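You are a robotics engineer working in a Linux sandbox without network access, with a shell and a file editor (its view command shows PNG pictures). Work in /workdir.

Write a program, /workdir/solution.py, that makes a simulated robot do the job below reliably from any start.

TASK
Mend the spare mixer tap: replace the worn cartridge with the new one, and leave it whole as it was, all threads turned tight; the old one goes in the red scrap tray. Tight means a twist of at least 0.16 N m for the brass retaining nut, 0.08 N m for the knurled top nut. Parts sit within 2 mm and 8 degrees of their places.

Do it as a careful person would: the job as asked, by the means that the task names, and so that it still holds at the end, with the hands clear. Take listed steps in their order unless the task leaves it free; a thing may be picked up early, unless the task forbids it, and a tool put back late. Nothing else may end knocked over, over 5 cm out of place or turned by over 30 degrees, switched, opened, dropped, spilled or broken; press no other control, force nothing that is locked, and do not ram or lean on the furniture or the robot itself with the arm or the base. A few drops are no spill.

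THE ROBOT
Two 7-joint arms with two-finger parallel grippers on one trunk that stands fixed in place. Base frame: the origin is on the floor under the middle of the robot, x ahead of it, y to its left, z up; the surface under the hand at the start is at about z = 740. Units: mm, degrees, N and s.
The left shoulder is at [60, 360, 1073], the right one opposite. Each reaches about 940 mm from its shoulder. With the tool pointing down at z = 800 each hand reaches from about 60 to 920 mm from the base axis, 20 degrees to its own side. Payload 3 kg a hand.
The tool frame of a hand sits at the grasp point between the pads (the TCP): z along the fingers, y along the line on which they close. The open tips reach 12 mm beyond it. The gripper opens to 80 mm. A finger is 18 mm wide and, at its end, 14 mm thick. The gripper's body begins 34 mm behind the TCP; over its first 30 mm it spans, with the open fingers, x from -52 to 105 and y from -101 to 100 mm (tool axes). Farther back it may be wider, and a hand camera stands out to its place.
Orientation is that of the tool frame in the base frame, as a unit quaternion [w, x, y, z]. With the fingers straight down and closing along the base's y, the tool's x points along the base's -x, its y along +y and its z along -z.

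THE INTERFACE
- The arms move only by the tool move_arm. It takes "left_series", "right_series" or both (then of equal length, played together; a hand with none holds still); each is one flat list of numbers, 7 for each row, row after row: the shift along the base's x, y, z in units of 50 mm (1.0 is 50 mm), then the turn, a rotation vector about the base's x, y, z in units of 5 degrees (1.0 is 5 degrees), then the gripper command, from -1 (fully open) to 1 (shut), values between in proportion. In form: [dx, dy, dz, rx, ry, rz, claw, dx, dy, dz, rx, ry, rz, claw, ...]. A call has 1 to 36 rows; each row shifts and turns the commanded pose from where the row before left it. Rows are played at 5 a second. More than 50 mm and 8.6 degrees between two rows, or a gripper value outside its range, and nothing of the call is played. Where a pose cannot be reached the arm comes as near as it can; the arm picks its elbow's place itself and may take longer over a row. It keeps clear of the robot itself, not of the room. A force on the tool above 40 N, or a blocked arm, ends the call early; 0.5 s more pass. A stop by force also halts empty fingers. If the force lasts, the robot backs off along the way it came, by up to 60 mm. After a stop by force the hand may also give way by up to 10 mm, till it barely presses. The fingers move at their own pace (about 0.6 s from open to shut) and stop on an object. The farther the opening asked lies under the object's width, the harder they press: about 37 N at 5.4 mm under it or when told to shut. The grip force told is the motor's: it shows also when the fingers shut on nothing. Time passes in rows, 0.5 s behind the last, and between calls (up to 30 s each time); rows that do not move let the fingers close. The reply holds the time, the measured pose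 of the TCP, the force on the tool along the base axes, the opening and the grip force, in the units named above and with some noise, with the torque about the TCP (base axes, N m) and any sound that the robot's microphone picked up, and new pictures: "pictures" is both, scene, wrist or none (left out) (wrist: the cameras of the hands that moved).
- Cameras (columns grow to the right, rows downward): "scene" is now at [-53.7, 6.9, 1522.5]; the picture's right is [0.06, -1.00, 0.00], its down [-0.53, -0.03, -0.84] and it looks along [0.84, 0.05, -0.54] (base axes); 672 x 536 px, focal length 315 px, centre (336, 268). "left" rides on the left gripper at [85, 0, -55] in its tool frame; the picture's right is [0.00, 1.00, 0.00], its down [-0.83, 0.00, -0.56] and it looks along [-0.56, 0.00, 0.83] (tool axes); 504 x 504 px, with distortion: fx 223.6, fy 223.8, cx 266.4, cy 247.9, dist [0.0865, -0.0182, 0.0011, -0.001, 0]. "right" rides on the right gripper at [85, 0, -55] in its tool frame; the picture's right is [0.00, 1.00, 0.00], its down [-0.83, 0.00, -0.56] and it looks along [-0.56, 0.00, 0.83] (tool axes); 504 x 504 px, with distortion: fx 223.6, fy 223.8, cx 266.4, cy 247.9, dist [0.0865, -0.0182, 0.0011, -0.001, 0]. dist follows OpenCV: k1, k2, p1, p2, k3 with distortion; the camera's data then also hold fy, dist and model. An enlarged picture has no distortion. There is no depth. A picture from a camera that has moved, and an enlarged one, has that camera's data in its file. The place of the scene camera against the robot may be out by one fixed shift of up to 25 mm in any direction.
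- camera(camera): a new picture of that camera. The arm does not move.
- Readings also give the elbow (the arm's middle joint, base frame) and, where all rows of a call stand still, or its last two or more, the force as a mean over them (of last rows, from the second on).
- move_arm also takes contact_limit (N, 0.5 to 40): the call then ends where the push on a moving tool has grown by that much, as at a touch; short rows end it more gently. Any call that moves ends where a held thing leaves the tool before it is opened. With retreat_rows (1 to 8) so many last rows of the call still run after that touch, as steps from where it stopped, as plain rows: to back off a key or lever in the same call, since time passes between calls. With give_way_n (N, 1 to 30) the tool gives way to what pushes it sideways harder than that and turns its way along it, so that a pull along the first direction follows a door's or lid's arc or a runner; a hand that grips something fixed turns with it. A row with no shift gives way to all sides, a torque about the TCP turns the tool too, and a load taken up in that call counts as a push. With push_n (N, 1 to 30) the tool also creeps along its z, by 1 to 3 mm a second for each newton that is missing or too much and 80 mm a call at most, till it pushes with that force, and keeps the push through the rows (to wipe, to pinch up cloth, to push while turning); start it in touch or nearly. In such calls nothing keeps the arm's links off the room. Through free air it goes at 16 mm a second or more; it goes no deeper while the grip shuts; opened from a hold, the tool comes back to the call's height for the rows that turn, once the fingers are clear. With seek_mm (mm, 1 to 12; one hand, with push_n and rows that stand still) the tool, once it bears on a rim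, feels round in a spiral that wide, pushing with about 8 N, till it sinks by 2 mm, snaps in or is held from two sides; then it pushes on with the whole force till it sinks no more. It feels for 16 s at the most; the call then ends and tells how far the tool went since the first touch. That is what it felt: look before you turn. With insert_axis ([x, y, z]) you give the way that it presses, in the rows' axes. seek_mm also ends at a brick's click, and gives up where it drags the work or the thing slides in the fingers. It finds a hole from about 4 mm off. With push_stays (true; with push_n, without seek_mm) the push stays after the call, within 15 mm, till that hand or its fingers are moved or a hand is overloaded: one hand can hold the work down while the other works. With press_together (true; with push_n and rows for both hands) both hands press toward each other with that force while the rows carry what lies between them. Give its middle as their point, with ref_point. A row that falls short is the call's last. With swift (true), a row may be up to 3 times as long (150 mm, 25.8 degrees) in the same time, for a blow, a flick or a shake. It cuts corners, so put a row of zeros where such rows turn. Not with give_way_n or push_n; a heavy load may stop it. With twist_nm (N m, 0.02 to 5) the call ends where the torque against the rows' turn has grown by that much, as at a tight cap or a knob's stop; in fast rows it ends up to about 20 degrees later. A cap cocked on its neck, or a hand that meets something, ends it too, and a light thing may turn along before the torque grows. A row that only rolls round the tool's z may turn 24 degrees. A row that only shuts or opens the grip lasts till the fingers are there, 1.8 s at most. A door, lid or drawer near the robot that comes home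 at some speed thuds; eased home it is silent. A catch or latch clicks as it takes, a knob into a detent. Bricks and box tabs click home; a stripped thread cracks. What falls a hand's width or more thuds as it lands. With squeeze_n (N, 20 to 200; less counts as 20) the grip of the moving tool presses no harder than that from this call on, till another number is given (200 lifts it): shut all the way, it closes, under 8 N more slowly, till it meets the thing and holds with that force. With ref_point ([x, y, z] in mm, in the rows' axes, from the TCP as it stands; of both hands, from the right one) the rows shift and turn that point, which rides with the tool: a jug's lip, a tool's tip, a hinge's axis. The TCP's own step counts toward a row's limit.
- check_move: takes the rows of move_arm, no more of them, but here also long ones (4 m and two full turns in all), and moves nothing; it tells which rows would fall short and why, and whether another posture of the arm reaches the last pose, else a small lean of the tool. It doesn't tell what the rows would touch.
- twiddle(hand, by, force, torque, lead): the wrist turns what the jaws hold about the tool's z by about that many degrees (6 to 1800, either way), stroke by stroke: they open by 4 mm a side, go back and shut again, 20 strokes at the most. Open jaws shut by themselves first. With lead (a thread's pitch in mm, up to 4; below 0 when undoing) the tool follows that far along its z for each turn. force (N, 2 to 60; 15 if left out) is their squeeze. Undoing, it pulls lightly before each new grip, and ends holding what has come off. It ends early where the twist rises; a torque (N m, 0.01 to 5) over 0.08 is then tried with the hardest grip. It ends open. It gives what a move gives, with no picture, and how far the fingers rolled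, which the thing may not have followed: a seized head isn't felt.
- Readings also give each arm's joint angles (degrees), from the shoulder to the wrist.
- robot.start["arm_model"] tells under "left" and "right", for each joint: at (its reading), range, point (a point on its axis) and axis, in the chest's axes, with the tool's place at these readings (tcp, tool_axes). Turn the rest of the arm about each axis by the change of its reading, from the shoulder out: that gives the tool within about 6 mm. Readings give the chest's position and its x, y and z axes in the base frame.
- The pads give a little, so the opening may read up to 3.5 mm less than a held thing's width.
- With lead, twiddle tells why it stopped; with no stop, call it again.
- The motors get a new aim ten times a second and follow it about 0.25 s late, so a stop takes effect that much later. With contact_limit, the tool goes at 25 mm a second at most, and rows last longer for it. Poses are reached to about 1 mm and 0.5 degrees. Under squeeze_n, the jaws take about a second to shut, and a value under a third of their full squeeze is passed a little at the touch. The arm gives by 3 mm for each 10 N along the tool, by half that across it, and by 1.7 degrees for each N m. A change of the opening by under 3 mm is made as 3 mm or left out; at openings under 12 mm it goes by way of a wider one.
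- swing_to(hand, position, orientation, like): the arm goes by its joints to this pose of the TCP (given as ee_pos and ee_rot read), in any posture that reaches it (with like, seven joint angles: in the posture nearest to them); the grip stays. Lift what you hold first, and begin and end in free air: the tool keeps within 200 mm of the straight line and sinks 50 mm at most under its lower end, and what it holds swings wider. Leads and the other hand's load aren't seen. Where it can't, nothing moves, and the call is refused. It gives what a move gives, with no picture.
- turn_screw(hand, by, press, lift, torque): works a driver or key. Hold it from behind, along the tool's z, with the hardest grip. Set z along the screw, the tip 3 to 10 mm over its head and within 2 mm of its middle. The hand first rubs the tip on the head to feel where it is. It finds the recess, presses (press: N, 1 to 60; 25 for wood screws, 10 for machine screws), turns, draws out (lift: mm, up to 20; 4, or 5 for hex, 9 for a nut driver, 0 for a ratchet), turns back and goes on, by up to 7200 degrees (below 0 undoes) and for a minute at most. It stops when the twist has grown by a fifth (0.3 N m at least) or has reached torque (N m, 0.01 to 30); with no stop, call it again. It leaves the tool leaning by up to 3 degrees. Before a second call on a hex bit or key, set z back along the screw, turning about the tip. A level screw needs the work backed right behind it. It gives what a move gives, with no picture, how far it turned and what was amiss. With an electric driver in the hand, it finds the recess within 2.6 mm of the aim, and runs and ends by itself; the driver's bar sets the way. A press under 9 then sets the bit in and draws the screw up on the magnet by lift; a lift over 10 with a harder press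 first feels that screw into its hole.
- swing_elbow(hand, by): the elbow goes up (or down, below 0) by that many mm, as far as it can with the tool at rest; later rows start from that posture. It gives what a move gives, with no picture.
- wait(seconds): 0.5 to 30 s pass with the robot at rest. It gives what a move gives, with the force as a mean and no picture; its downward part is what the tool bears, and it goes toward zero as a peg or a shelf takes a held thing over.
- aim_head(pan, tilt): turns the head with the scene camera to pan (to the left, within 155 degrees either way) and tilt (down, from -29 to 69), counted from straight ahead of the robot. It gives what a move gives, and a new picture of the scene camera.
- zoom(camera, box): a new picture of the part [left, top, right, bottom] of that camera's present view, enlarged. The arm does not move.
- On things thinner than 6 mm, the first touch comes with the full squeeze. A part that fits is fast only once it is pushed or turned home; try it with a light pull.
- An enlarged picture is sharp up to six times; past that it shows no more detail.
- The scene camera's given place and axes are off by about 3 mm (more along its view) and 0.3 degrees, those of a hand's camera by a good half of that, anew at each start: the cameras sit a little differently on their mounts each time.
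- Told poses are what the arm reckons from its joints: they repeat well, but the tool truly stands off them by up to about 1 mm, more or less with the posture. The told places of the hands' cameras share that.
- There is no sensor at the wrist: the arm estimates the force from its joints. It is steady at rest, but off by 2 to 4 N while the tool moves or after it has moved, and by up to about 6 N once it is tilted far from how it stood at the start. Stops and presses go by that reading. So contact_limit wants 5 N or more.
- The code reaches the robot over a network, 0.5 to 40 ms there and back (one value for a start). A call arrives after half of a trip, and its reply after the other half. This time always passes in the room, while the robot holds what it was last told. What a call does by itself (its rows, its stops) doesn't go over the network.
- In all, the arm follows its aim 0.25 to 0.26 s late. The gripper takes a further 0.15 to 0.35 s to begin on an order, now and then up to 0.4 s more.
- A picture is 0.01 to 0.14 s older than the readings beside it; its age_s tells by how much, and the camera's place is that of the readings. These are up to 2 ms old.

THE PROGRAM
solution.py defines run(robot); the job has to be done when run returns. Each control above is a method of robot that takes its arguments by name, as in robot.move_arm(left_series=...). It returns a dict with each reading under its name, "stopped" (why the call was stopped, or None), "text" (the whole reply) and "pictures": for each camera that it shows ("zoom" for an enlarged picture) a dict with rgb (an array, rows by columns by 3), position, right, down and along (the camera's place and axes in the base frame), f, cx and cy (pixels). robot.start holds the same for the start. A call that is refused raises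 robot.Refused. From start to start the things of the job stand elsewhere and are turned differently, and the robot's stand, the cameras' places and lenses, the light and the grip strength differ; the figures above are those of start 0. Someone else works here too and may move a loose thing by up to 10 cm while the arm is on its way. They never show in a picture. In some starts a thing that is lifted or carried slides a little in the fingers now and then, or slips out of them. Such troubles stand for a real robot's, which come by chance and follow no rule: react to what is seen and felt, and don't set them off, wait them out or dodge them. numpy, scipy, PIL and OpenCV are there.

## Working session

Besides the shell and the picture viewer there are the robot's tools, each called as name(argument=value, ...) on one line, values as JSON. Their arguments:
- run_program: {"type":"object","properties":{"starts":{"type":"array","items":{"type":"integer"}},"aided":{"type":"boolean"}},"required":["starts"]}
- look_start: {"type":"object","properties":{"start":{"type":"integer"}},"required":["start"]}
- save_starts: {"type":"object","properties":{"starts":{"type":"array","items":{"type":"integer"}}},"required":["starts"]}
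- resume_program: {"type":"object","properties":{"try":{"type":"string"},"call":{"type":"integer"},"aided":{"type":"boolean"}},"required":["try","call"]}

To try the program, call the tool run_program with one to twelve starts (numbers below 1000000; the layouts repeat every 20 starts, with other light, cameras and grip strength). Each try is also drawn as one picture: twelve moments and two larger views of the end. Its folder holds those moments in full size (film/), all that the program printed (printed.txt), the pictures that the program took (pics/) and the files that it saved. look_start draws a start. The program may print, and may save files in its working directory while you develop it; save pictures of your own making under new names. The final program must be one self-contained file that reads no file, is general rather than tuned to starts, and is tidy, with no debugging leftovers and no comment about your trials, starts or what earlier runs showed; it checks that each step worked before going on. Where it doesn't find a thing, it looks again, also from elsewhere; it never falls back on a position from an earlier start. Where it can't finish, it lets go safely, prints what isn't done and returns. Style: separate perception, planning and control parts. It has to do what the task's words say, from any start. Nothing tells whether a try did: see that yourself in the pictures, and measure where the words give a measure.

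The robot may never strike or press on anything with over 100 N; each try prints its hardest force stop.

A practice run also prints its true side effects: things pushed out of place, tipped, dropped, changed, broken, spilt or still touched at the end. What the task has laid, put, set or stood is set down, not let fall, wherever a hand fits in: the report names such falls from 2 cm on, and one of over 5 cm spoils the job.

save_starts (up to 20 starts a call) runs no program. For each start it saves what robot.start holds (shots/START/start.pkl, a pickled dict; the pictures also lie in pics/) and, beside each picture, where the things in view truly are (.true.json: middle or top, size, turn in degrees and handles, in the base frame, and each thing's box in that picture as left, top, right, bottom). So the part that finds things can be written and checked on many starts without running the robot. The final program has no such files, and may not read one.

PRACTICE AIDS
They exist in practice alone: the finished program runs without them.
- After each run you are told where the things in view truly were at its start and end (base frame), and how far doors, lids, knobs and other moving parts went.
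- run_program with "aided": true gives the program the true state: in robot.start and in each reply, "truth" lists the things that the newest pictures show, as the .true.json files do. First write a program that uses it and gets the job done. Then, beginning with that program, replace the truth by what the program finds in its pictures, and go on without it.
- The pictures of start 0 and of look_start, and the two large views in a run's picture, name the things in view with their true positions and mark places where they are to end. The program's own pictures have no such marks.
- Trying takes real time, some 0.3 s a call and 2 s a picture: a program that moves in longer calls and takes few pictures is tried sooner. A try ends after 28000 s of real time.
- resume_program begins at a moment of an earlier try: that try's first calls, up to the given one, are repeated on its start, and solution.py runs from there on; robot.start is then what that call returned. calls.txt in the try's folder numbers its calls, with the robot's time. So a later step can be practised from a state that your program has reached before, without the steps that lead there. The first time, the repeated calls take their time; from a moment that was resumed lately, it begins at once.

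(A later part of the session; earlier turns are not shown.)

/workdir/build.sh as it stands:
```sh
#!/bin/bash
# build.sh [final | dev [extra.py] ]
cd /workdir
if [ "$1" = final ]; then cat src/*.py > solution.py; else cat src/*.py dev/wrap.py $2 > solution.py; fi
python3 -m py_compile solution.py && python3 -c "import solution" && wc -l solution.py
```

```bash
cd /workdir && cat src/60_plan.py src/70_arm.py
```

```text
# ======================================================================== planning

TABLE_GUESS = 740.0
WRIST, REACH = -210 * Z, 797.0      # the wrist in the tool's frame, and how far it gets from the shoulder
OVER_TAP = 204.0                    # height of the TCP over the tap's foot at which every held part clears the tap
HOVER = 28.0


@dataclass
class Block:
    """The room that a thing takes: a rectangle about a pose, grown by a rounding, up to a height over the pose."""
    pose: Pose
    half: tuple
    rounding: float
    height: float

    def gap(self, points):
        outside = np.maximum(np.abs(self.pose.inverse()(points)[..., :2]) - self.half, 0)
        return np.linalg.norm(outside, axis=-1) - self.rounding


def tray_blocks(pose, x, y, rim):
    walls = [Block(pose @ Pose(side * place), half, 3, rim)
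             for place, half in ((x * X, (0, y)), (y * Y, (x, 0))) for side in (1, -1)]
    return walls + [Block(pose, (x, y), 0, TRAY_FLOOR)]


@dataclass
class Bench:
    """What is known of the things on the table. A part that is in a hand is in none of the tables."""
    tap: Pose = None
    tray: Pose = None
    holder: Pose = None
    fitted: dict = field(default_factory=dict)      # part -> pose in the tap's frame
    loose: dict = field(default_factory=dict)       # part -> pose in the base frame
    lost: dict = field(default_factory=dict)        # part -> where it was last
    unknown: list = field(default_factory=list)     # places where something was in the way
    overviews: list = field(default_factory=list)

    @property
    def table(self):
        return self.tap.p[2] if self.tap else TABLE_GUESS

    def forget(self, part):
        for table in (self.fitted, self.loose, self.lost):
            table.pop(part, None)

    def blocks(self, without=None):
        top = max([TAP_RIM] + [pose.p[2] + part.height for part, pose in self.fitted.items()])
        found = [Block(self.tap, (0, 0), 25, top), Block(self.tap, PLATE, 0, PLATE_TOP),
                 Block(self.tap @ Pose(-50 * X), (50, 0), 13, top if LEVER in self.fitted else 100),
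                 Block(self.tap @ Pose((LEAFLET + 110) * X), (100, 200), 0, 120)]
        found += tray_blocks(self.tray, 77, 62, TRAY_RIM) + tray_blocks(self.holder.at_height(self.table), 52, 67, 18)
        for part, pose in self.loose.items():
            if part is not without:
                frame = upright(pose.p, pose.yaw)
                points = frame.inverse()(pose(part.shape.points))
                low, high = points.min(0), points.max(0)
                found.append(Block(frame @ Pose((low + high) / 2), (high - low)[:2] / 2, 0, (high - low)[2] / 2))
        return found + [Block(Pose(place).at_height(self.table), (0, 0), 60, NEW.height)
                        for place in (*self.lost.values(), *self.unknown)]

    def clearance(self, points, margin, without=None):
        """The least height of each set of points over the table and over all that is within `margin` of them."""
        floor = np.full(points.shape[:-1], self.table)
        for block in self.blocks(without):
            floor = np.maximum(floor, (block.gap(points) < margin) * (block.pose.p[2] + block.height))
        return (points[..., 2] - floor).min(-1)

    def in_tray(self, part):
        return part in self.loose and (np.abs(self.tray.inverse()(self.loose[part](part.middle))) < (62, 48, 50)).all()


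def hand_points(opening):
    """Points on the outside of the fingers, the gripper's body, its camera and the wrist."""
    shape = Shape(12.0)
    for box in (*finger_boxes(opening), ((-24, 24), (-101, 101), (-90, -34)), ((-52, 0), (-30, 30), (-90, -45)),
                ((0, 109), (-22, 22), (-90, -60)), ((-55, 55), (-55, 55), (-280, -90))):
        shape.box(*box)
    return shape.points


def hull(arm):
    points = hand_points(arm.width)
    return np.vstack([points, arm.load_pose(arm.load.shape.points[::8])]) if arm.load else points


def level_distance(a, b):
    return norm((np.asarray(a) - b)[:2])


def bearing(arm, point):
    return float(np.degrees(np.arctan2(*(point - arm.shoulder)[1::-1])))


def overreach(arm, pose):
    return max(0.0, norm(pose(WRIST) - arm.shoulder) - REACH)


def within_reach(arm, pose):
    """The pose, drawn toward the shoulder as far as need be."""
    while overreach(arm, pose):
        pose = pose.shifted(10 * unit((arm.shoulder - pose.p) * [1, 1, 0]))
    return pose


def line(start, end, step, turn_step=8.0):
    shift, spin = end.p - start.p, rotvec(end.R @ start.R.T)
    count = int(np.ceil(max(norm(shift) / step, norm(spin) / turn_step) - 1e-3))
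    return [moved(start, np.r_[shift, spin] * (k + 1) / count) for k in range(count)]


def plan_route(bench, arm, goal):
    """Corners of a path that goes up, over everything, and down; a wide turn goes by way of straight ahead."""
    corners = [arm.aim, goal]
    if abs(goal.yaw - arm.aim.yaw) > 150:
        corners.insert(1, fingers_down((arm.aim.p + goal.p) / 2, (arm.aim.yaw + goal.yaw) / 2))
    way, points = [arm.aim] + [pose for a, b in zip(corners, corners[1:]) for pose in line(a, b, 15)], hull(arm)
    height = 10 - bench.clearance(np.array([pose.at_height(0)(points) for pose in way]), 15).min()
    return [corner.at_height(max(height, corner.p[2])) for corner in corners] + [goal]


def survey_poses(arm):
    return [fingers_down([x, arm.sign * y, z], pitch=pitch) for x, y, z, pitch in
            ((660, 250, 1120, 10), (600, 420, 1100, 15), (700, 180, 1150, 25), (560, 250, 1100, 0))]


def rest_pose(arm):
    return fingers_down([420, arm.sign * 420, 1050])


def search_pattern(bench, place):
    """Patches of the table round a place, nearest first, each with a direction to look at it from."""
    for shift, yaw in ((0, 0), (40, 45), (-40, -45)):
        grid = [Pose(place + [x + shift, y + shift, 0], turn(Z, yaw)).at_height(bench.table)
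                for x in steps(300, 150) for y in steps(300, 150) if np.hypot(x, y) < (220 if shift else 340)]
        yield from sorted((patch for patch in grid if bench.tap.inverse()(patch.p)[0] < LEAFLET + 60),
                          key=lambda patch: level_distance(patch.p, place))


def grip_on(part, spin=0.0, pitch=0.0, depth=None):
    """A tool pose in the part's frame, closing across its waist. Without arguments: the working grip."""
    return fingers_down(part.waist * Z, spin, pitch) @ Pose((part.waist - part.grip if depth is None else -depth) * Z)


def grip_pitch(load_pose):
    """The hand's pitch at which its load stands upright."""
    return float(np.degrees(np.arctan2(-load_pose.R[0, 2], -load_pose.R[2, 2])))


def is_working_grip(part, load_pose):
    offset, spin = load_pose(part.grip * Z), load_pose.inverse().yaw
    return (abs(grip_pitch(load_pose)) < 7 and abs(offset[0]) < 4 and -2.5 < offset[2] < 5
            and (not part.period or abs(wrap(spin, part.period)) < 15))


def stagger(part):
    """The angle between the closing lines of two hands that hold a part from either end."""
    return min(90.0, 2 * np.degrees(np.arctan2(18, part.width)) + 24)


def jaw_opening(part):
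    return min(FULL_OPENING, part.width + 20)


def plan_grip(bench, arms, part, pitch=0.0):
    """The arm, of these in order of preference, and the tool pose that take a loose part nearest to the wanted grip."""
    pose, options = bench.loose[part], []
    for spin, lean in itertools.product(np.arange(-180, 180, 5.0), repeat=2):
        grip, inverted = pose @ grip_on(part, spin, lean), abs(lean) > 165
        if grip.tilt < 135 or abs(grip.R[2, 1]) > 0.4 or 100 < abs(lean) <= 165:
            continue
        misfit = wrap(spin - stagger(part) / 2, 180) if inverted and part is LEVER else wrap(spin, part.flats)
        awkward = abs(wrap(spin, part.period)) * (pose.tilt < 25) if part.period else 0
        cost = (abs(wrap(lean, 180) if inverted else lean - pitch) + (180 - grip.tilt) ** 2 / 70 + 200 * abs(grip.R[2, 1])
                + 10 * abs(misfit) + min(awkward, 30) + 0.1 * abs(wrap(grip.yaw - bench.tap.yaw)))
        for rank, arm in enumerate(arms):
            for deep, depth in enumerate((4, 7) if lean else (None,)):
                grip = pose @ grip_on(part, spin, lean, depth)
                if -170 < grip.yaw < 92 + bearing(arm, grip.p) and not overreach(arm, grip):
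                    options.append((cost + 40 * rank + 10 * deep, arm, grip))
    points = hand_points(jaw_opening(part))
    for _, arm, grip in sorted(options, key=lambda option: option[0]):
        if bench.clearance(np.vstack([grip(points), standoff(part, pose, grip, 20)(points)]), 3, part) > -0.5:
            return arm, grip
    raise Trouble(f"there is no room for a hand at the {part.name}")


def standoff(part, pose, grip, gap):
    """The tool pose straight behind a grip from which the fingertips are `gap` short of the part."""
    return grip @ Pose((grip.inverse()(pose(part.shape.points))[:, 2].min() - FINGER_TIPS - gap) * Z)


def plan_rest(bench, arm, place):
    """The tool pose that puts the load down at a place, as upright as the bulk of the hand allows."""
    part, held, wanted = arm.load, arm.load_pose, grip_pitch(arm.load_pose)
    if abs(wanted) < 20:
        yaw = bench.tap.yaw + (50 if part is LEVER and abs(held.inverse().yaw) > 90 else 0)
    else:
        far = wanted > 0 and level_distance(arm.shoulder, place) > 700
        yaw = bearing(arm, place) if far else -90 * arm.sign * np.sign(wanted)
    for pitch in np.linspace(wanted, 0, 25):
        tool = fingers_down(0 * Z, yaw, pitch)
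        tool = tool.shifted(place - np.r_[tool(held(part.middle))[:2], tool(held(part.shape.points))[:, 2].min()])
        if bench.clearance(tool(hand_points(arm.width)[hand_points(arm.width)[:, 2] < 0]), 5) > 4:
            break
    return tool


def plan_handover(bench, giver):
    """Where two hands meet face to face, so that a part that is held by its foot is taken by its top."""
    meeting = Pose([440, 0, bench.table + 290], turn(X, 90 * giver.sign) @ turn(Y, 180))
    grip = grip_on(giver.load, giver.load_pose.inverse().yaw - stagger(giver.load))
    offers = [meeting @ Pose(0 * Z, turn(Z, half_turn)) @ grip.inverse() @ giver.load_pose.inverse() for half_turn in (0, 180)]
    return max(offers, key=lambda offer: offer.R[2, 0]), meeting


def free_spot(bench, arms, room):
    """A bare place in front of the tap that these arms reach, with `room` round it and a free way there."""
    reference, blocks = bench.tap(-170 * X), bench.blocks()
    overviews = [view for view in bench.overviews if view.shows(reference)]
    underway = [block for block in blocks if block.gap(bench.tap.p) > 50] + [Block(bench.tap @ Pose(-100 * X), (0, 0), 13, 0)]

    def cost(spot):
        crowding = max(room - block.gap(spot) for block in blocks)
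        passing = max(35 - block.gap(np.linspace(bench.tap.p, spot, 20)).min() for block in underway)
        stretch = max(level_distance(arm.shoulder, spot) for arm in arms)
        return (level_distance(spot, bench.tap.p) + 0.3 * stretch + 10 * max(0, stretch - REACH + 60)
                + 30 * max(0, crowding) + 3 * max(0, passing)
                + 1500 * min([clutter(view, spot, reference) for view in overviews], default=0))
    return min((bench.tap([x, y, 0]) for x in (-200, -230, -260) for y in steps(330, 15)), key=cost)


def plan_scrapping(bench, arms):
    """The arm, the place in the tray and the grip's pitch for the worn cartridge; a leaning hand reaches farther."""
    for pitch, share, arm in itertools.product((0, 35), (0, 1), arms):
        place = bench.tray(share * np.sign(bench.tray.inverse()(arm.shoulder)) * [30, 20, 0] + TRAY_FLOOR * Z)
        if not overreach(arm, fingers_down(place + WORN.grip * Z + 10 * X, bearing(arm, place), pitch)):
            return arm, place, pitch
    raise Trouble("the scrap tray is out of reach")


def split_turn(total, longest):
    """Wrist strokes that add up to `total`, each a multiple of 60 degrees so that flats are met again."""
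    sixths = int(np.ceil(total / 60))
    return [60 * len(share) for share in np.array_split(range(sixths), int(np.ceil(sixths / (longest // 60))))]


# ======================================================================== control

FULL_SQUEEZE = 200
GIVE = 0.7           # mm that the aim has to lead the tool for each newton
HEX_TORQUE, KNURL_TORQUE, LOOSENING_TORQUE = 0.5, 0.12, 0.9


def helix(start, degrees, rise=0.0, step=23.0):
    """Rolls round the tool's axis, anticlockwise as seen from behind the hand if positive.
    The rise comes in steps that are large enough for the arm to follow."""
    shares, back = np.linspace(0, 1, int(np.ceil(abs(degrees) / step)) + 1)[1:], -start.R[:, 2]
    return [moved(start, np.r_[back * 0.2 * round(5 * rise * share), back * degrees * share]) for share in shares]


class Arm:
    """One arm. Rows are steps of the commanded pose, so that is tracked beside the readings."""

    def __init__(self, robot, side):
        self.robot, self.side, self.reply = robot, side, robot.start
        model = robot.start["arm_model"][side]
        self.shoulder = robot.start["chest position"] + np.array(model["point"][0]) @ robot.start["chest axes"]
        self.sign, self.wrist_range = np.sign(self.shoulder[1]), model["range"][-1]
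        self.aim, self.opening, self.at_rest = self.pose, FULL_OPENING, True
        self.free_place, self.free_wrist = self.aim.p, self.wrist
        self.load, self.load_pose = None, None

    def reading(self, name):
        return self.reply[f"{self.side}_{name}"]

    @property
    def pose(self):
        return Pose(self.reading("ee_pos"), Rotation.from_quat(np.roll(self.reading("ee_rot"), -1)).as_matrix())

    @property
    def width(self):
        return self.reading("width")

    @property
    def wrist(self):
        return self.reading("joint angles")[-1]

    @property
    def roll_room(self):
        """How far the wrist can still roll anticlockwise and clockwise."""
        return self.wrist_range[1] - 12 - self.wrist, self.wrist - self.wrist_range[0] - 12

    def play(self, plan, **options):
        """Run through poses and jaw openings; tells whether a limit among the options ended that early."""
        for first in range(0, len(plan), 36):
            rows, aim = [], self.aim
            for entry in plan[first:first + 36]:
                goal, self.opening = (entry, self.opening) if isinstance(entry, Pose) else (aim, entry)
                rows += [*(goal.p - aim.p) / 50, *rotvec(goal.R @ aim.R.T) / 5, 1 - 2 * self.opening / FULL_OPENING]
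                aim = goal
            self.reply = self.robot.move_arm(**{f"{self.side}_series": [float(x) for x in rows]}, **options)
            stopped = self.reply["stopped"] or "out of reach" * ("out of reach" in self.reply["text"])
            self.aim, self.at_rest = self.pose if stopped else aim, False
            if self.load and self.width < self.load.width - 8:
                part, self.load = self.load, None
                raise Lost(part, self.pose.p, "slipped out of the fingers")
            if stopped and "asked" not in stopped:
                raise Trouble(f"the {self.side} arm was stopped: {stopped}")
            if stopped:
                return True
        return False

    def settle(self):
        """Let the arm come to rest in free air, and bring the tracked aim in line with the reading."""
        if not self.at_rest:
            self.reply, self.at_rest = self.robot.wait(seconds=0.5), True
            error = np.r_[self.pose.p - self.aim.p, rotvec(self.pose.R @ self.aim.R.T)]
            self.aim = moved(self.aim, error * (1.0 if np.abs(error).max() > 1.2 else 0.4))

    def go(self, *corners, opening=None):
        """Move through free air."""
        plan, start = [] if opening in (None, self.opening) else [opening], self.aim
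        for corner in corners:
            plan, start = plan + line(start, corner, 30 if self.load else 48), corner
        try:
            self.play(plan)
        finally:
            self.free_place, self.free_wrist = self.aim.p, self.wrist

    def withdraw(self):
        """Let go, and draw the hand back to where it last stood in free air."""
        self.load = None
        clear = Pose(self.free_place, self.aim.R)
        self.play([min(FULL_OPENING, self.width + 16), *line(self.aim, clear, 25), *helix(clear, self.free_wrist - self.wrist)])

    def feel(self, goal, limit, step=4.0):
        """Go slowly to the goal; tells whether a push of `limit` stopped the hand on the way."""
        return self.play(line(self.aim, goal, step, turn_step=3.0), contact_limit=limit)

    def roll(self, degrees, rise=0.0, step=23.0, **options):
        return self.play(helix(self.aim, degrees, rise, step), **options)

    def grasp(self, part, pose, grip):
        """Slide the open fingers over a part from straight behind the grip, and shut them."""
        self.go(standoff(part, pose, grip, 8), opening=jaw_opening(part))
        self.settle()
        if self.feel(grip, 10) and norm(self.pose.p - grip.p) > 2.5:
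            raise Trouble(f"the fingers met something on the way to the {part.name}")
        self.play([0.0], squeeze_n=FULL_SQUEEZE)
        if not -2.5 < self.width - part.width < 11:
            raise Trouble(f"the fingers shut to {self.width:.1f} mm, which is not the {part.name}")
        self.load, self.load_pose = part, self.pose.inverse() @ pose

    def regrip(self, degrees, place=None):
        """Open, roll the wrist, and shut again on the same nut; if a place is given, stand upright there."""
        start = self.aim if place is None else fingers_down(place, self.aim.yaw)
        self.play([self.load.width + 13, *line(self.aim, start, 10), *helix(start, degrees), 0.0], squeeze_n=FULL_SQUEEZE)
        if abs(self.width - self.load.width) > 2.5:
            raise Trouble(f"the fingers did not find the {self.load.name} again")

    def twiddle(self, degrees, torque):
        """Turn the nut on between light fingers; gives how far they rolled till the twist rose, or None."""
        self.reply = self.robot.twiddle(hand=self.side, by=degrees, torque=torque, lead=self.load.pitch)
        self.aim = self.pose
        return self.reply["fingers rolled"] if self.reply["stopped"] else None

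    def draw_out(self, height, limit):
        """Lift the load straight up, gently at first; tells whether it came."""
        first = self.aim.shifted(min(limit * GIVE + 6, height - self.aim.p[2]) * Z)
        return not self.play(line(self.aim, first, 1.5) + line(first, first.at_height(height), 5), contact_limit=limit)


def unscrew(arm, degrees, height):
    """Turn the gripped nut off its thread, which should take `degrees`, and lift it to the given height."""
    nut, angle = arm.load, 0.0
    lead, high = nut.pitch / 360, min(arm.roll_room[0], 90)
    for total in (degrees, 360, 360, 360):
        for stroke in split_turn(total, high - angle + arm.roll_room[1]):
            if arm.roll(high - angle, (high - angle) * lead, twist_nm=LOOSENING_TORQUE):
                raise Trouble(f"the {nut.name} does not turn")
            arm.regrip(-stroke)
            angle = high - stroke
        arm.roll(min(45, high) - angle, (45 - angle) * lead + 0.5, twist_nm=LOOSENING_TORQUE)
        angle, rest = min(45, high), arm.aim
        if arm.draw_out(height, 10):
            return
        arm.feel(rest, 10)
    raise Trouble(f"the {nut.name} does not come off its thread")


def screw_on(arm, seated):
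    """Run the nut, which rests on its thread, down and tighten it; `seated` is the TCP's place then."""
    nut = arm.load
    left, lead = 360.0 * nut.turns, nut.pitch / 360
    while left > 60:
        arm.regrip(arm.roll_room[0] // 60 * 60, seated + lead * left * Z)
        stroke = min(arm.roll_room[1], left - 50)
        if arm.roll(-stroke, -stroke * lead - 0.4, twist_nm=HEX_TORQUE):
            break
        left -= stroke
    if not (tighten_hexagon if nut.period else tighten_knurl)(arm, seated):
        raise Trouble(f"the {nut.name} does not get tight")


def tighten_hexagon(arm, seated):
    """Turn slowly till the twist has risen, and make sure that it does so again at once."""
    for _ in range(5):
        if arm.roll_room[1] < 130:
            arm.regrip(arm.roll_room[0] // 60 * 60, seated)
        if arm.roll(40 - arm.roll_room[1], -0.4, 8, twist_nm=HEX_TORQUE) and arm.roll(-30, 0, 3, twist_nm=HEX_TORQUE):
            return True
    return False


def tighten_knurl(arm, seated):
    """Turn till the twist rises at once, then on with the hardest grip, which slips at twice the twist asked."""
    for _ in range(5):
        rolled = arm.twiddle(400, KNURL_TORQUE)
        arm.regrip(min(arm.roll_room[0], 120), seated)
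        if rolled is not None and rolled < 30:
            arm.roll(-60, 0, 8)
            return True
    return False
```

```bash
cd /workdir && cat src/80_job.py
```

```text
# ======================================================================== the job

TRIES = 7
LOOK_OPENING = 66.0


class Job:
    def __init__(self, robot):
        self.robot = robot
        self.arms = [Arm(robot, side) for side in ("left", "right")]        # the one that works on the tap comes first
        self.eyes = {arm: Eye(robot, arm) for arm in self.arms}
        self.bench = Bench(fitted={part: Pose(part.seat * Z) for part in (WORN, BRASS_NUT, DOME, LEVER, TOP_NUT)})
        self.levels = {}                                                    # seat -> the level at which its part was found

    def other(self, arm):
        return self.arms[arm is self.arms[0]]

    def travel(self, arm, goal):
        """Move an arm over everything to a pose, with the other one out of the way."""
        other = self.other(arm)
        if norm(other.aim.p - rest_pose(other).p) > 20:
            other.go(*plan_route(self.bench, other, rest_pose(other)))
        arm.go(*plan_route(self.bench, arm, goal), opening=None if arm.load else LOOK_OPENING)

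    # ---------------------------------------------------------------- looking

    def survey(self):
        """Calibrate the cameras, and find the tap, the new cartridge and the scrap tray."""
        bench, uncalibrated = self.bench, set(self.arms)
        for poses in zip(*map(survey_poses, self.arms)):
            views = {}
            for arm, pose in zip(self.arms, poses):
                arm.go(pose)
                if arm in uncalibrated and self.eyes[arm].calibrate():
                    uncalibrated.remove(arm)
                views[arm] = self.eyes[arm].look(pose.at_height(bench.table).p + 60 * X, 330)
            bench.overviews += views.values()
            bench.tap = bench.tap or spot_tap(views.values(), bench.fitted, bench.table)
            for arm, view in views.items():
                bench.tray = bench.tray or spot_tray(self.eyes[arm], view, bench.table)
                bench.holder = bench.holder or spot_spare(self.eyes[arm], view, bench.table)
            if bench.tap and bench.tray and bench.holder and not uncalibrated:
                bench.loose[NEW] = bench.holder
                self.arms.sort(key=lambda arm: level_distance(arm.shoulder, bench.tap.p))
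                return
        raise Trouble("the tap, the new cartridge or the scrap tray is not to be seen")

    def find_tap(self):
        """Hover over the tap and measure where it stands; gives the close picture of its top."""
        arm, bench = self.arms[0], self.bench
        for aside in (0, 0, 30, -30):
            self.travel(arm, within_reach(arm, bench.tap @ fingers_down([0, aside, OVER_TAP])))
            stand = measure_stand(self.eyes[arm], bench.fitted, bench.tap)
            if stand:
                shift, bench.tap = norm(stand.p - bench.tap.p), stand
                if shift < 15:
                    view = self.eyes[arm].look(stand(150 * Z), 40)
                    bench.tap = measure_neck(view, bench.fitted, stand)
                    return view
        raise Trouble("the tap is not to be seen")

    def inspect(self, part):
        """Measure the topmost part on the tap; gives its pose, or None if it is not there."""
        bench, view = self.bench, self.find_tap()
        pose = measure_fitted(view, part, bench.fitted, bench.tap)
        if pose:
            bench.forget(part)
            bench.fitted[part] = bench.tap.inverse() @ pose
        return pose

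    def measure(self, arm, part):
        """Measure a loose part from where the hand is."""
        known = self.bench.loose[part]
        fit = fit_part(self.eyes[arm].look(known(part.middle), part.radius + 18), part, known, span=9)
        if fit.score < LIKELY:
            raise Lost(part, known.p, "is not where it was")
        self.bench.loose[part] = fit.pose

    def find_tray(self, arm):
        bench, eye = self.bench, self.eyes[arm]
        for aside in (0, 60, -60):
            self.travel(arm, within_reach(arm, fingers_down(bench.tray.p + [-50, aside, OVER_TAP])))
            tray = spot_tray(eye, eye.look(bench.tray.p, 260), bench.table)
            if tray:
                bench.tray = tray
                return
        raise Trouble("the scrap tray is not to be seen")

    def hunt(self, part):
        """Look for a lost part on the tap and on the table round the place where it was last."""
        bench, place = self.bench, self.bench.lost[part]
        if level_distance(place, bench.tap.p) < 40 and self.inspect(part):
            return
        for patch in search_pattern(bench, place):
            viewpoint = patch @ fingers_down([max(0, 400 - patch.p[0]), 0, OVER_TAP + 10])
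            arm = min(self.arms, key=lambda arm: overreach(arm, viewpoint))
            self.travel(arm, within_reach(arm, viewpoint))
            pose = spot_stray(self.eyes[arm], part, patch.p, bench.tap, bench.fitted, bench.loose)
            if pose:
                bench.forget(part)
                bench.loose[part] = pose
                return
        raise Trouble(f"the {part.name} is nowhere to be seen")

    def check_load(self, arm):
        arm.load_pose = self.eyes[arm].held_pose() or arm.load_pose

    # ---------------------------------------------------------------- handling

    def take_off(self, part):
        arm, bench, pose = self.arms[0], self.bench, self.inspect(part)
        if not pose:
            raise Lost(part, bench.tap.p, "is not on the tap")
        rise, spin = pose.p[2] - self.levels.setdefault(part.seat, pose.p[2]), bench.tap.yaw - pose.yaw
        arm.grasp(part, pose, pose @ grip_on(part, spin - wrap(spin, part.period) if part.period else spin))
        if part.pitch:
            unscrew(arm, max(60, 360 * (part.turns - max(0, rise - 0.6) / part.pitch)), bench.table + OVER_TAP)
        elif not arm.draw_out(bench.table + OVER_TAP, 21):
            raise Trouble(f"the {part.name} does not come off")
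        bench.forget(part)
        return arm

    def pick_up(self, part, arms, pitch):
        bench = self.bench
        arm, grip = plan_grip(bench, arms, part, pitch)
        self.travel(arm, standoff(part, bench.loose[part], grip, 20))
        self.measure(arm, part)
        arm, grip = plan_grip(bench, [arm], part, pitch)
        if norm(rotvec(grip.R @ arm.aim.R.T)) > 15:
            self.travel(arm, standoff(part, bench.loose[part], grip, 20))
        arm.grasp(part, bench.loose[part], grip)
        if not arm.draw_out(arm.aim.p[2] + 22, 15):
            raise Trouble(f"the {part.name} is stuck")
        bench.forget(part)
        return arm

    def set_down(self, arm, place):
        part, bench = arm.load, self.bench
        self.travel(arm, plan_rest(bench, arm, place).shifted(HOVER * Z))
        self.check_load(arm)
        goal = plan_rest(bench, arm, place)
        if norm(rotvec(goal.R @ arm.aim.R.T)) > 8:
            self.travel(arm, goal.shifted(HOVER * Z))
        if not (arm.feel(goal.shifted(3 * Z), 10, 5) or arm.feel(goal.shifted(-10 * Z), 7, 1)) or arm.pose.p[2] > goal.p[2] + 8:
            bench.unknown.append(place)
            raise Trouble(f"the {part.name} did not come to rest where it should")
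        bench.loose[part] = arm.pose @ arm.load_pose
        if bench.loose[part].tilt < 45:
            bench.loose[part] = upright(place, bench.loose[part].yaw)
        arm.withdraw()

    def park(self, arm, *others):
        """Set the load down on the table, within reach of the other arms given."""
        leaning = abs(grip_pitch(arm.load_pose)) > 20
        self.set_down(arm, free_spot(self.bench, [arm, *others], 125 if leaning else 62))

    def hand_over(self, giver):
        """Pass a part that was taken upside down to the other hand."""
        part, taker = giver.load, self.other(giver)
        self.check_load(giver)
        offer, meeting = plan_handover(self.bench, giver)
        self.travel(giver, offer)
        giver.settle()
        taker.go(meeting @ Pose(-150 * Z), meeting @ Pose(-45 * Z), opening=LOOK_OPENING)
        expected = giver.pose @ giver.load_pose
        fit = fit_part(self.eyes[taker].look(expected(part.middle), part.radius + 18), part, expected, span=5)
        pose = fit.pose if fit.score > LIKELY else expected
        taker.grasp(part, pose, pose @ grip_on(part, (pose.inverse() @ meeting).yaw))
        giver.free_place = giver.aim(-120 * Z)
        giver.withdraw()
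        return taker

    def fetch(self, arm, part, pitch=0):
        """Get a part into this arm's hand, by way of the table if it lies wrong or out of that arm's reach."""
        for _ in range(4):
            holder = self.take_off(part) if part in self.bench.fitted else self.pick_up(part, [arm, self.other(arm)], pitch)
            lean = grip_pitch(holder.load_pose)
            if holder is arm and (abs(lean - pitch) < 10 if part is WORN else is_working_grip(part, arm.load_pose)):
                return
            self.park(self.hand_over(holder) if abs(lean) > 135 else holder, arm)
        raise Trouble(f"the {part.name} cannot be gripped as it has to be")

    # ---------------------------------------------------------------- steps

    def remove(self, part):
        if part in self.bench.fitted:
            self.park(self.take_off(part))

    def scrap(self, part):
        bench = self.bench
        arm, _, pitch = plan_scrapping(bench, self.arms)
        if not bench.in_tray(part):
            self.fetch(arm, part, pitch)
            self.find_tray(arm)
            self.set_down(arm, plan_scrapping(bench, [arm])[1])
        self.find_tray(arm)
        self.measure(arm, part)
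        if not bench.in_tray(part):
            raise Trouble(f"the {part.name} is not in the scrap tray")

    def install(self, part):
        arm, bench = self.arms[0], self.bench
        self.fetch(arm, part)
        self.find_tap()
        self.check_load(arm)
        if not is_working_grip(part, arm.load_pose):
            raise Trouble(f"the {part.name} has shifted in the fingers")
        spin = (bench.tap.inverse() @ arm.pose @ arm.load_pose).yaw
        bench.fitted[part] = upright(part.seat * Z, spin - wrap(spin, part.period) if part.period else spin)
        goal, thread = bench.tap @ bench.fitted[part] @ arm.load_pose.inverse(), part.pitch * part.turns
        arm.go(goal.at_height(arm.aim.p[2]))
        arm.settle()
        arm.feel(goal.shifted((thread + 4) * Z), 12, 3)
        if arm.pose.p[2] - goal.p[2] > thread + part.stroke + 2:
            raise Trouble(f"the {part.name} does not go on")
        arm.feel(goal.shifted(-(part.push * GIVE + 3) * Z), part.push, 1.0)
        if part.pitch:
            screw_on(arm, bench.tap((part.seat + part.grip) * Z))
        arm.withdraw()
        pose = self.inspect(part)
        if not pose:
            raise Lost(part, bench.tap.p, "did not stay on the tap")
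        askew = part.period >= 180 and abs(wrap(bench.fitted[part].yaw, part.period)) > 6.5
        if pose.p[2] - self.levels[part.seat] > 1.3 or askew:
            raise Trouble(f"the {part.name} is not home")

    def stand_clear(self):
        self.travel(self.arms[0], rest_pose(self.arms[0]))

    # ---------------------------------------------------------------- recovery

    def free_hands(self):
        """Bring both hands back to free air, empty; what does not rest on something is set down first."""
        bench = self.bench
        for arm in sorted(self.arms, key=lambda arm: arm.load is not None):
            if arm.load in bench.fitted and arm.draw_out(bench.table + OVER_TAP, 10):
                bench.forget(arm.load)
            if arm.load and arm.load not in (*bench.fitted, *bench.loose):
                self.park(arm)
            else:
                arm.withdraw()

    def attempt(self, step, *arguments):
        """Do a step, recovering from what goes wrong; tells whether it worked."""
        for retry in range(TRIES):
            try:
                if retry:
                    self.free_hands()
                    for part in list(self.bench.lost):
                        self.hunt(part)
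                step(*arguments)
                return True
            except (Trouble, self.robot.Refused) as trouble:
                print(f"Setback: {trouble}")
                if isinstance(trouble, Lost):
                    self.bench.forget(trouble.part)
                    self.bench.lost[trouble.part] = trouble.place
        return False

    def give_up(self):
        for step in (self.free_hands, self.stand_clear):
            try:
                step()
            except (Trouble, self.robot.Refused) as trouble:
                print(f"While clearing the hands: {trouble}")

    def run(self):
        covers = (TOP_NUT, LEVER, DOME, BRASS_NUT)
        agenda = ([(self.remove, part) for part in covers] + [(self.scrap, WORN)]
                  + [(self.install, part) for part in (NEW, *covers[::-1])])
        if self.attempt(self.survey):
            while agenda and self.attempt(*agenda[0]):
                del agenda[0]
            if agenda or not self.attempt(self.stand_clear):
                self.give_up()
        undone = ", ".join(f"{step.__name__} the {part.name}" for step, part in agenda)
        print(f"Not done: {undone}." if agenda else "The tap is mended, and the worn cartridge is in the scrap tray.")


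def run(robot):
    Job(robot).run()
```

```bash
cd /workdir && ./build.sh dev && nproc && ls runs
```

```text
1520 solution.py
2
002_start0
003_start0
004_start0
005_start0
006_start0
007_start0
008_start0
009_start0
010_start0
011_start0
012_start0
013_start0
013_start1
013_start4
013_start5
013_start8
013_start9
014_start0
015_start2
015_start3
015_start4
015_start8
016_start0
016_start1
017_start1
018_start1
019_start1
020_start1
021_start1
022_start1
023_start1
024_start1
025_start1
mock
```

run_program(starts=[0,1,2,3,4,5,6,7,8,9], aided=true)

```text
start 0: the program ran to its end; ended at 521 s after 289 calls; force stops 0; side effects: none; picture: runs/026_start0/film.png
truly, at the start (base frame, mm): spare mixer tap middle [813.0, 119.0, 803.0], turned -93.0 degrees; new cartridge middle [839.0, 378.0, 785.0], turned -93.0 degrees; tap lever middle [792.0, 120.0, 897.0], turned -93.0 degrees; dome cover middle [824.0, 118.0, 877.0], turned -93.0 degrees; knurled top nut middle [824.0, 118.0, 907.0], turned -93.0 degrees; red scrap tray top [823.0, -185.0, 743.0], turned -68.0 degrees
truly, at the end (base frame, mm): spare mixer tap middle [814.0, 119.0, 803.0], turned -93.0 degrees; new cartridge middle [825.0, 118.0, 867.0], turned -93.0 degrees; tap lever middle [792.0, 120.0, 896.0], turned -93.0 degrees; dome cover middle [825.0, 119.0, 877.0], turned -94.0 degrees; knurled top nut middle [634.0, 237.0, 746.0], turned -96.0 degrees; worn cartridge middle [823.0, -184.0, 784.0], turned -93.0 degrees; red scrap tray top [823.0, -185.0, 743.0], turned -68.0 degrees
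Setback: the lever slipped out of the fingers
Setback: the left arm was stopped: out of reach
Setback: there is no room for a hand at the top nut
Setback: there is no room for a hand at the top nut
Setback: there is no room for a hand at the top nut
Setback: there is no room for a hand at the top nut
Setback: there is no room for a hand at the top nut
Setback: there is no room for a hand at the top nut
Setback: there is no room for a hand at the top nut
Not done: install the top nut.

start 1: the program ran to its end; ended at 570 s after 297 calls; force stops 0; side effects: none; picture: runs/026_start1/film.png
truly, at the start (base frame, mm): spare mixer tap middle [723.0, 177.0, 799.0], turned -83.0 degrees; new cartridge middle [703.0, 431.0, 781.0], turned -87.0 degrees; tap lever middle [702.0, 174.0, 892.0], turned -83.0 degrees; dome cover middle [734.0, 178.0, 872.0], turned -83.0 degrees; knurled top nut middle [734.0, 178.0, 902.0], turned -83.0 degrees; red scrap tray top [751.0, -114.0, 739.0], turned -81.0 degrees; scrap tray middle [751.0, -114.0, 747.0], turned -81.0 degrees; spares tray middle [703.0, 431.0, 744.0], turned -87.0 degrees
truly, at the end (base frame, mm): spare mixer tap middle [723.0, 177.0, 799.0], turned -83.0 degrees; new cartridge middle [734.0, 177.0, 862.0], turned -82.0 degrees; tap lever middle [702.0, 174.0, 892.0], turned -84.0 degrees; dome cover middle [734.0, 178.0, 872.0], turned -83.0 degrees; knurled top nut middle [734.0, 178.0, 902.0], turned -83.0 degrees; worn cartridge middle [750.0, -115.0, 780.0], turned -83.0 degrees; red scrap tray top [751.0, -114.0, 739.0], turned -81.0 degrees; spares tray middle [703.0, 432.0, 744.0], turned -87.0 degrees
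Setback: the lever does not go on
The tap is mended, and the worn cartridge is in the scrap tray.

start 2: the program ran to its end; ended at 447 s after 253 calls; force stops 0; side effects: none; picture: runs/026_start2/film.png
truly, at the start (base frame, mm): spare mixer tap middle [799.0, 135.0, 813.0], turned -92.0 degrees; new cartridge middle [824.0, 402.0, 795.0], turned -81.0 degrees; tap lever middle [778.0, 136.0, 907.0], turned -92.0 degrees; dome cover middle [810.0, 135.0, 887.0], turned -92.0 degrees; knurled top nut middle [810.0, 135.0, 917.0], turned -92.0 degrees; red scrap tray top [806.0, -174.0, 753.0], turned -99.0 degrees; scrap tray middle [806.0, -174.0, 762.0], turned -99.0 degrees
truly, at the end (base frame, mm): spare mixer tap middle [799.0, 135.0, 813.0], turned -92.0 degrees; new cartridge middle [827.0, 132.0, 899.0], turned -83.0 degrees; tap lever middle [584.0, 322.0, 761.0], turned -91.0 degrees; brass retaining nut middle [611.0, 158.0, 758.0], turned -92.0 degrees; dome cover middle [608.0, 68.0, 758.0], turned -92.0 degrees; knurled top nut middle [613.0, 245.0, 756.0], turned -79.0 degrees; worn cartridge middle [806.0, -174.0, 795.0], turned -93.0 degrees; red scrap tray top [806.0, -174.0, 753.0], turned -99.0 degrees
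Setback: the new cartridge does not go on
Setback: the new cartridge does not go on
Setback: the new cartridge does not go on
Setback: the new cartridge does not go on
Setback: the new cartridge slipped out of the fingers
Setback: there is no room for a hand at the new cartridge
Setback: there is no room for a hand at the new cartridge
Not done: install the new cartridge, install the brass nut, install the dome cover, install the lever, install the top nut.

start 3: the program ran to its end; ended at 528 s after 273 calls; force stops 0; side effects: none; picture: runs/026_start3/film.png
truly, at the start (base frame, mm): spare mixer tap middle [734.0, 190.0, 800.0], turned -91.0 degrees; new cartridge middle [747.0, 453.0, 782.0], turned -90.0 degrees; tap lever middle [713.0, 190.0, 894.0], turned -91.0 degrees; dome cover middle [745.0, 189.0, 873.0], turned -91.0 degrees; knurled top nut middle [745.0, 189.0, 904.0], turned -91.0 degrees; red scrap tray top [750.0, -121.0, 740.0], turned -72.0 degrees; scrap tray middle [750.0, -121.0, 749.0], turned -72.0 degrees
truly, at the end (base frame, mm): spare mixer tap middle [734.0, 190.0, 800.0], turned -91.0 degrees; new cartridge middle [746.0, 189.0, 863.0], turned -90.0 degrees; tap lever middle [713.0, 187.0, 894.0], turned -87.0 degrees; dome cover middle [745.0, 189.0, 873.0], turned -90.0 degrees; knurled top nut middle [745.0, 189.0, 904.0], turned -88.0 degrees; worn cartridge middle [749.0, -121.0, 781.0], turned -91.0 degrees; red scrap tray top [750.0, -121.0, 740.0], turned -72.0 degrees
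The tap is mended, and the worn cartridge is in the scrap tray.

start 4: the program ran to its end; ended at 812 s after 477 calls; force stops 0; side effects: none; picture: runs/026_start4/film.png
truly, at the start (base frame, mm): spare mixer tap middle [812.0, 121.0, 794.0], turned -95.0 degrees; new cartridge middle [844.0, 381.0, 776.0], turned -92.0 degrees; tap lever middle [791.0, 123.0, 887.0], turned -95.0 degrees; dome cover middle [823.0, 120.0, 867.0], turned -95.0 degrees; knurled top nut middle [823.0, 120.0, 898.0], turned -95.0 degrees; red scrap tray top [811.0, -179.0, 734.0], turned -113.0 degrees; scrap tray middle [811.0, -179.0, 742.0], turned -113.0 degrees
truly, at the end (base frame, mm): spare mixer tap middle [812.0, 121.0, 794.0], turned -95.0 degrees; new cartridge middle [823.0, 120.0, 857.0], turned -94.0 degrees; tap lever middle [585.0, 62.0, 737.0], turned 80.0 degrees; dome cover middle [823.0, 120.0, 867.0], turned -97.0 degrees; knurled top nut middle [632.0, 243.0, 737.0], turned -91.0 degrees; worn cartridge middle [811.0, -180.0, 775.0], turned -96.0 degrees; red scrap tray top [811.0, -179.0, 734.0], turned -113.0 degrees
Setback: the lever slipped out of the fingers
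Setback: the new cartridge does not go on
Setback: the new cartridge does not go on
Setback: the new cartridge does not go on
Setback: the new cartridge does not go on
Setback: the new cartridge does not go on
Setback: the lever slipped out of the fingers
Setback: the lever does not go on
Setback: the lever does not go on
Setback: the lever does not go on
Setback: the lever does not go on
Setback: the lever slipped out of the fingers
Setback: the fingers met something on the way to the lever
Not done: install the lever, install the top nut.

start 5: the program ran to its end; ended at 285 s after 150 calls; force stops 0; side effects: none; picture: runs/026_start5/film.png
truly, at the start (base frame, mm): spare mixer tap middle [804.0, 114.0, 812.0], turned -92.0 degrees; new cartridge middle [819.0, 380.0, 794.0], turned -89.0 degrees; tap lever middle [783.0, 115.0, 905.0], turned -92.0 degrees; dome cover middle [815.0, 114.0, 885.0], turned -92.0 degrees; knurled top nut middle [815.0, 114.0, 916.0], turned -92.0 degrees; red scrap tray top [829.0, -186.0, 752.0], turned -83.0 degrees
truly, at the end (base frame, mm): spare mixer tap middle [804.0, 114.0, 812.0], turned -92.0 degrees; new cartridge middle [819.0, 380.0, 794.0], turned -89.0 degrees; tap lever middle [590.0, 302.0, 760.0], turned -91.0 degrees; brass retaining nut middle [617.0, 151.0, 757.0], turned -91.0 degrees; dome cover middle [614.0, 60.0, 757.0], turned -92.0 degrees; knurled top nut middle [617.0, 224.0, 755.0], turned -90.0 degrees; worn cartridge middle [604.0, -33.0, 766.0], turned -125.0 degrees; red scrap tray top [829.0, -186.0, 752.0], turned -83.0 degrees
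Setback: the worn cartridge slipped out of the fingers
Setback: there is no room for a hand at the worn cartridge
Setback: there is no room for a hand at the worn cartridge
Setback: there is no room for a hand at the worn cartridge
Setback: there is no room for a hand at the worn cartridge
Setback: there is no room for a hand at the worn cartridge
Setback: there is no room for a hand at the worn cartridge
Not done: scrap the worn cartridge, install the new cartridge, install the brass nut, install the dome cover, install the lever, install the top nut.

start 6: the program ran to its end; ended at 536 s after 273 calls; force stops 0; side effects: none; picture: runs/026_start6/film.png
truly, at the start (base frame, mm): spare mixer tap middle [741.0, 75.0, 802.0], turned -90.0 degrees; new cartridge middle [754.0, 346.0, 784.0], turned -84.0 degrees; tap lever middle [720.0, 75.0, 895.0], turned -90.0 degrees; dome cover middle [753.0, 75.0, 875.0], turned -90.0 degrees; knurled top nut middle [753.0, 75.0, 905.0], turned -90.0 degrees; red scrap tray top [778.0, -212.0, 742.0], turned -95.0 degrees; spares tray middle [754.0, 346.0, 747.0], turned -84.0 degrees
truly, at the end (base frame, mm): spare mixer tap middle [742.0, 75.0, 802.0], turned -90.0 degrees; new cartridge middle [753.0, 75.0, 865.0], turned -88.0 degrees; tap lever middle [721.0, 71.0, 895.0], turned -84.0 degrees; dome cover middle [753.0, 75.0, 875.0], turned -90.0 degrees; knurled top nut middle [753.0, 75.0, 905.0], turned -90.0 degrees; worn cartridge middle [777.0, -212.0, 783.0], turned -90.0 degrees; red scrap tray top [778.0, -212.0, 742.0], turned -95.0 degrees
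The tap is mended, and the worn cartridge is in the scrap tray.

start 7: the program ran to its end; ended at 559 s after 295 calls; force stops 1, the hardest at 47 N; side effects: none; picture: runs/026_start7/film.png
truly, at the start (base frame, mm): spare mixer tap middle [673.0, 99.0, 810.0], turned -91.0 degrees; new cartridge middle [692.0, 387.0, 792.0], turned -87.0 degrees; tap lever middle [652.0, 100.0, 903.0], turned -91.0 degrees; dome cover middle [684.0, 99.0, 883.0], turned -91.0 degrees; knurled top nut middle [684.0, 99.0, 914.0], turned -91.0 degrees; red scrap tray top [699.0, -193.0, 750.0], turned -95.0 degrees; scrap tray middle [699.0, -193.0, 759.0], turned -95.0 degrees
truly, at the end (base frame, mm): spare mixer tap middle [673.0, 100.0, 810.0], turned -91.0 degrees; new cartridge middle [684.0, 99.0, 873.0], turned -91.0 degrees; tap lever middle [652.0, 101.0, 903.0], turned -93.0 degrees; dome cover middle [684.0, 99.0, 883.0], turned -91.0 degrees; knurled top nut middle [684.0, 99.0, 914.0], turned -90.0 degrees; worn cartridge middle [698.0, -193.0, 791.0], turned -91.0 degrees; red scrap tray top [699.0, -193.0, 750.0], turned -95.0 degrees; spares tray middle [692.0, 387.0, 755.0], turned -87.0 degrees
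Setback: the left arm was stopped: stopped in row 12 (left hand): the force on the tool passed its limit at 47 N (the readings are from after the stop); the commanded pose is now the measured one
The tap is mended, and the worn cartridge is in the scrap tray.

start 8: the program ran to its end; ended at 568 s after 296 calls; force stops 1, the hardest at 46 N; side effects: none; picture: runs/026_start8/film.png
truly, at the start (base frame, mm): spare mixer tap middle [687.0, 71.0, 809.0], turned -92.0 degrees; new cartridge middle [711.0, 342.0, 791.0], turned -88.0 degrees; tap lever middle [666.0, 72.0, 902.0], turned -92.0 degrees; dome cover middle [698.0, 71.0, 882.0], turned -92.0 degrees; knurled top nut middle [698.0, 71.0, 913.0], turned -92.0 degrees; red scrap tray top [703.0, -237.0, 749.0], turned -105.0 degrees; spares tray middle [711.0, 342.0, 754.0], turned -88.0 degrees; scrap tray middle [703.0, -237.0, 758.0], turned -105.0 degrees
truly, at the end (base frame, mm): spare mixer tap middle [687.0, 71.0, 809.0], turned -92.0 degrees; new cartridge middle [698.0, 70.0, 872.0], turned -92.0 degrees; tap lever middle [666.0, 69.0, 903.0], turned -88.0 degrees; dome cover middle [698.0, 71.0, 882.0], turned -93.0 degrees; knurled top nut middle [698.0, 71.0, 913.0], turned -88.0 degrees; worn cartridge middle [701.0, -237.0, 790.0], turned -87.0 degrees; red scrap tray top [703.0, -237.0, 749.0], turned -105.0 degrees; spares tray middle [711.0, 341.0, 754.0], turned -88.0 degrees
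Setback: the left arm was stopped: stopped in row 7 (left hand): the force on the tool passed its limit at 46 N (the readings are from after the stop); the commanded pose is now the measured one
The tap is mended, and the worn cartridge is in the scrap tray.

start 9: the program ran to its end; ended at 496 s after 285 calls; force stops 5, the hardest at 48 N; side effects: none; picture: runs/026_start9/film.png
truly, at the start (base frame, mm): spare mixer tap middle [691.0, 305.0, 799.0], turned -85.0 degrees; new cartridge middle [682.0, 577.0, 781.0], turned -76.0 degrees; tap lever middle [670.0, 303.0, 892.0], turned -85.0 degrees; dome cover middle [703.0, 305.0, 872.0], turned -85.0 degrees; knurled top nut middle [703.0, 305.0, 902.0], turned -85.0 degrees; red scrap tray top [749.0, 7.0, 739.0], turned -92.0 degrees; spares tray middle [682.0, 577.0, 744.0], turned -76.0 degrees
truly, at the end (base frame, mm): spare mixer tap middle [692.0, 305.0, 799.0], turned -85.0 degrees; new cartridge middle [704.0, 305.0, 863.0], turned -85.0 degrees; tap lever middle [462.0, 390.0, 746.0], turned -85.0 degrees; brass retaining nut middle [488.0, 484.0, 744.0], turned -85.0 degrees; dome cover middle [489.0, 291.0, 744.0], turned -85.0 degrees; knurled top nut middle [509.0, 214.0, 742.0], turned -85.0 degrees; worn cartridge middle [750.0, 9.0, 780.0], turned -85.0 degrees; red scrap tray top [749.0, 7.0, 739.0], turned -92.0 degrees; spares tray middle [683.0, 577.0, 744.0], turned -76.0 degrees
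Setback: the new cartridge does not go on
Setback: the left arm was stopped: stopped in row 10 (left hand): the force on the tool passed its limit at 48 N (the readings are from after the stop); the commanded pose is now the measured one
Setback: the left arm was stopped: stopped in row 12 (left hand): the force on the tool passed its limit at 41 N (the readings are from after the stop); the commanded pose is now the measured one
Setback: the left arm was stopped: stopped in row 12 (left hand): the force on the tool passed its limit at 42 N (the readings are from after the stop); the commanded pose is now the measured one
Setback: the new cartridge does not go on
Setback: the left arm was stopped: stopped in row 12 (left hand): the force on the tool passed its limit at 46 N (the readings are from after the stop); the commanded pose is now the measured one
Setback: the left arm was stopped: stopped in row 11 (left hand): the force on the tool passed its limit at 46 N (the readings are from after the stop); the commanded pose is now the measured one
Not done: install the new cartridge, install the brass nut, install the dome cover, install the lever, install the top nut.
```

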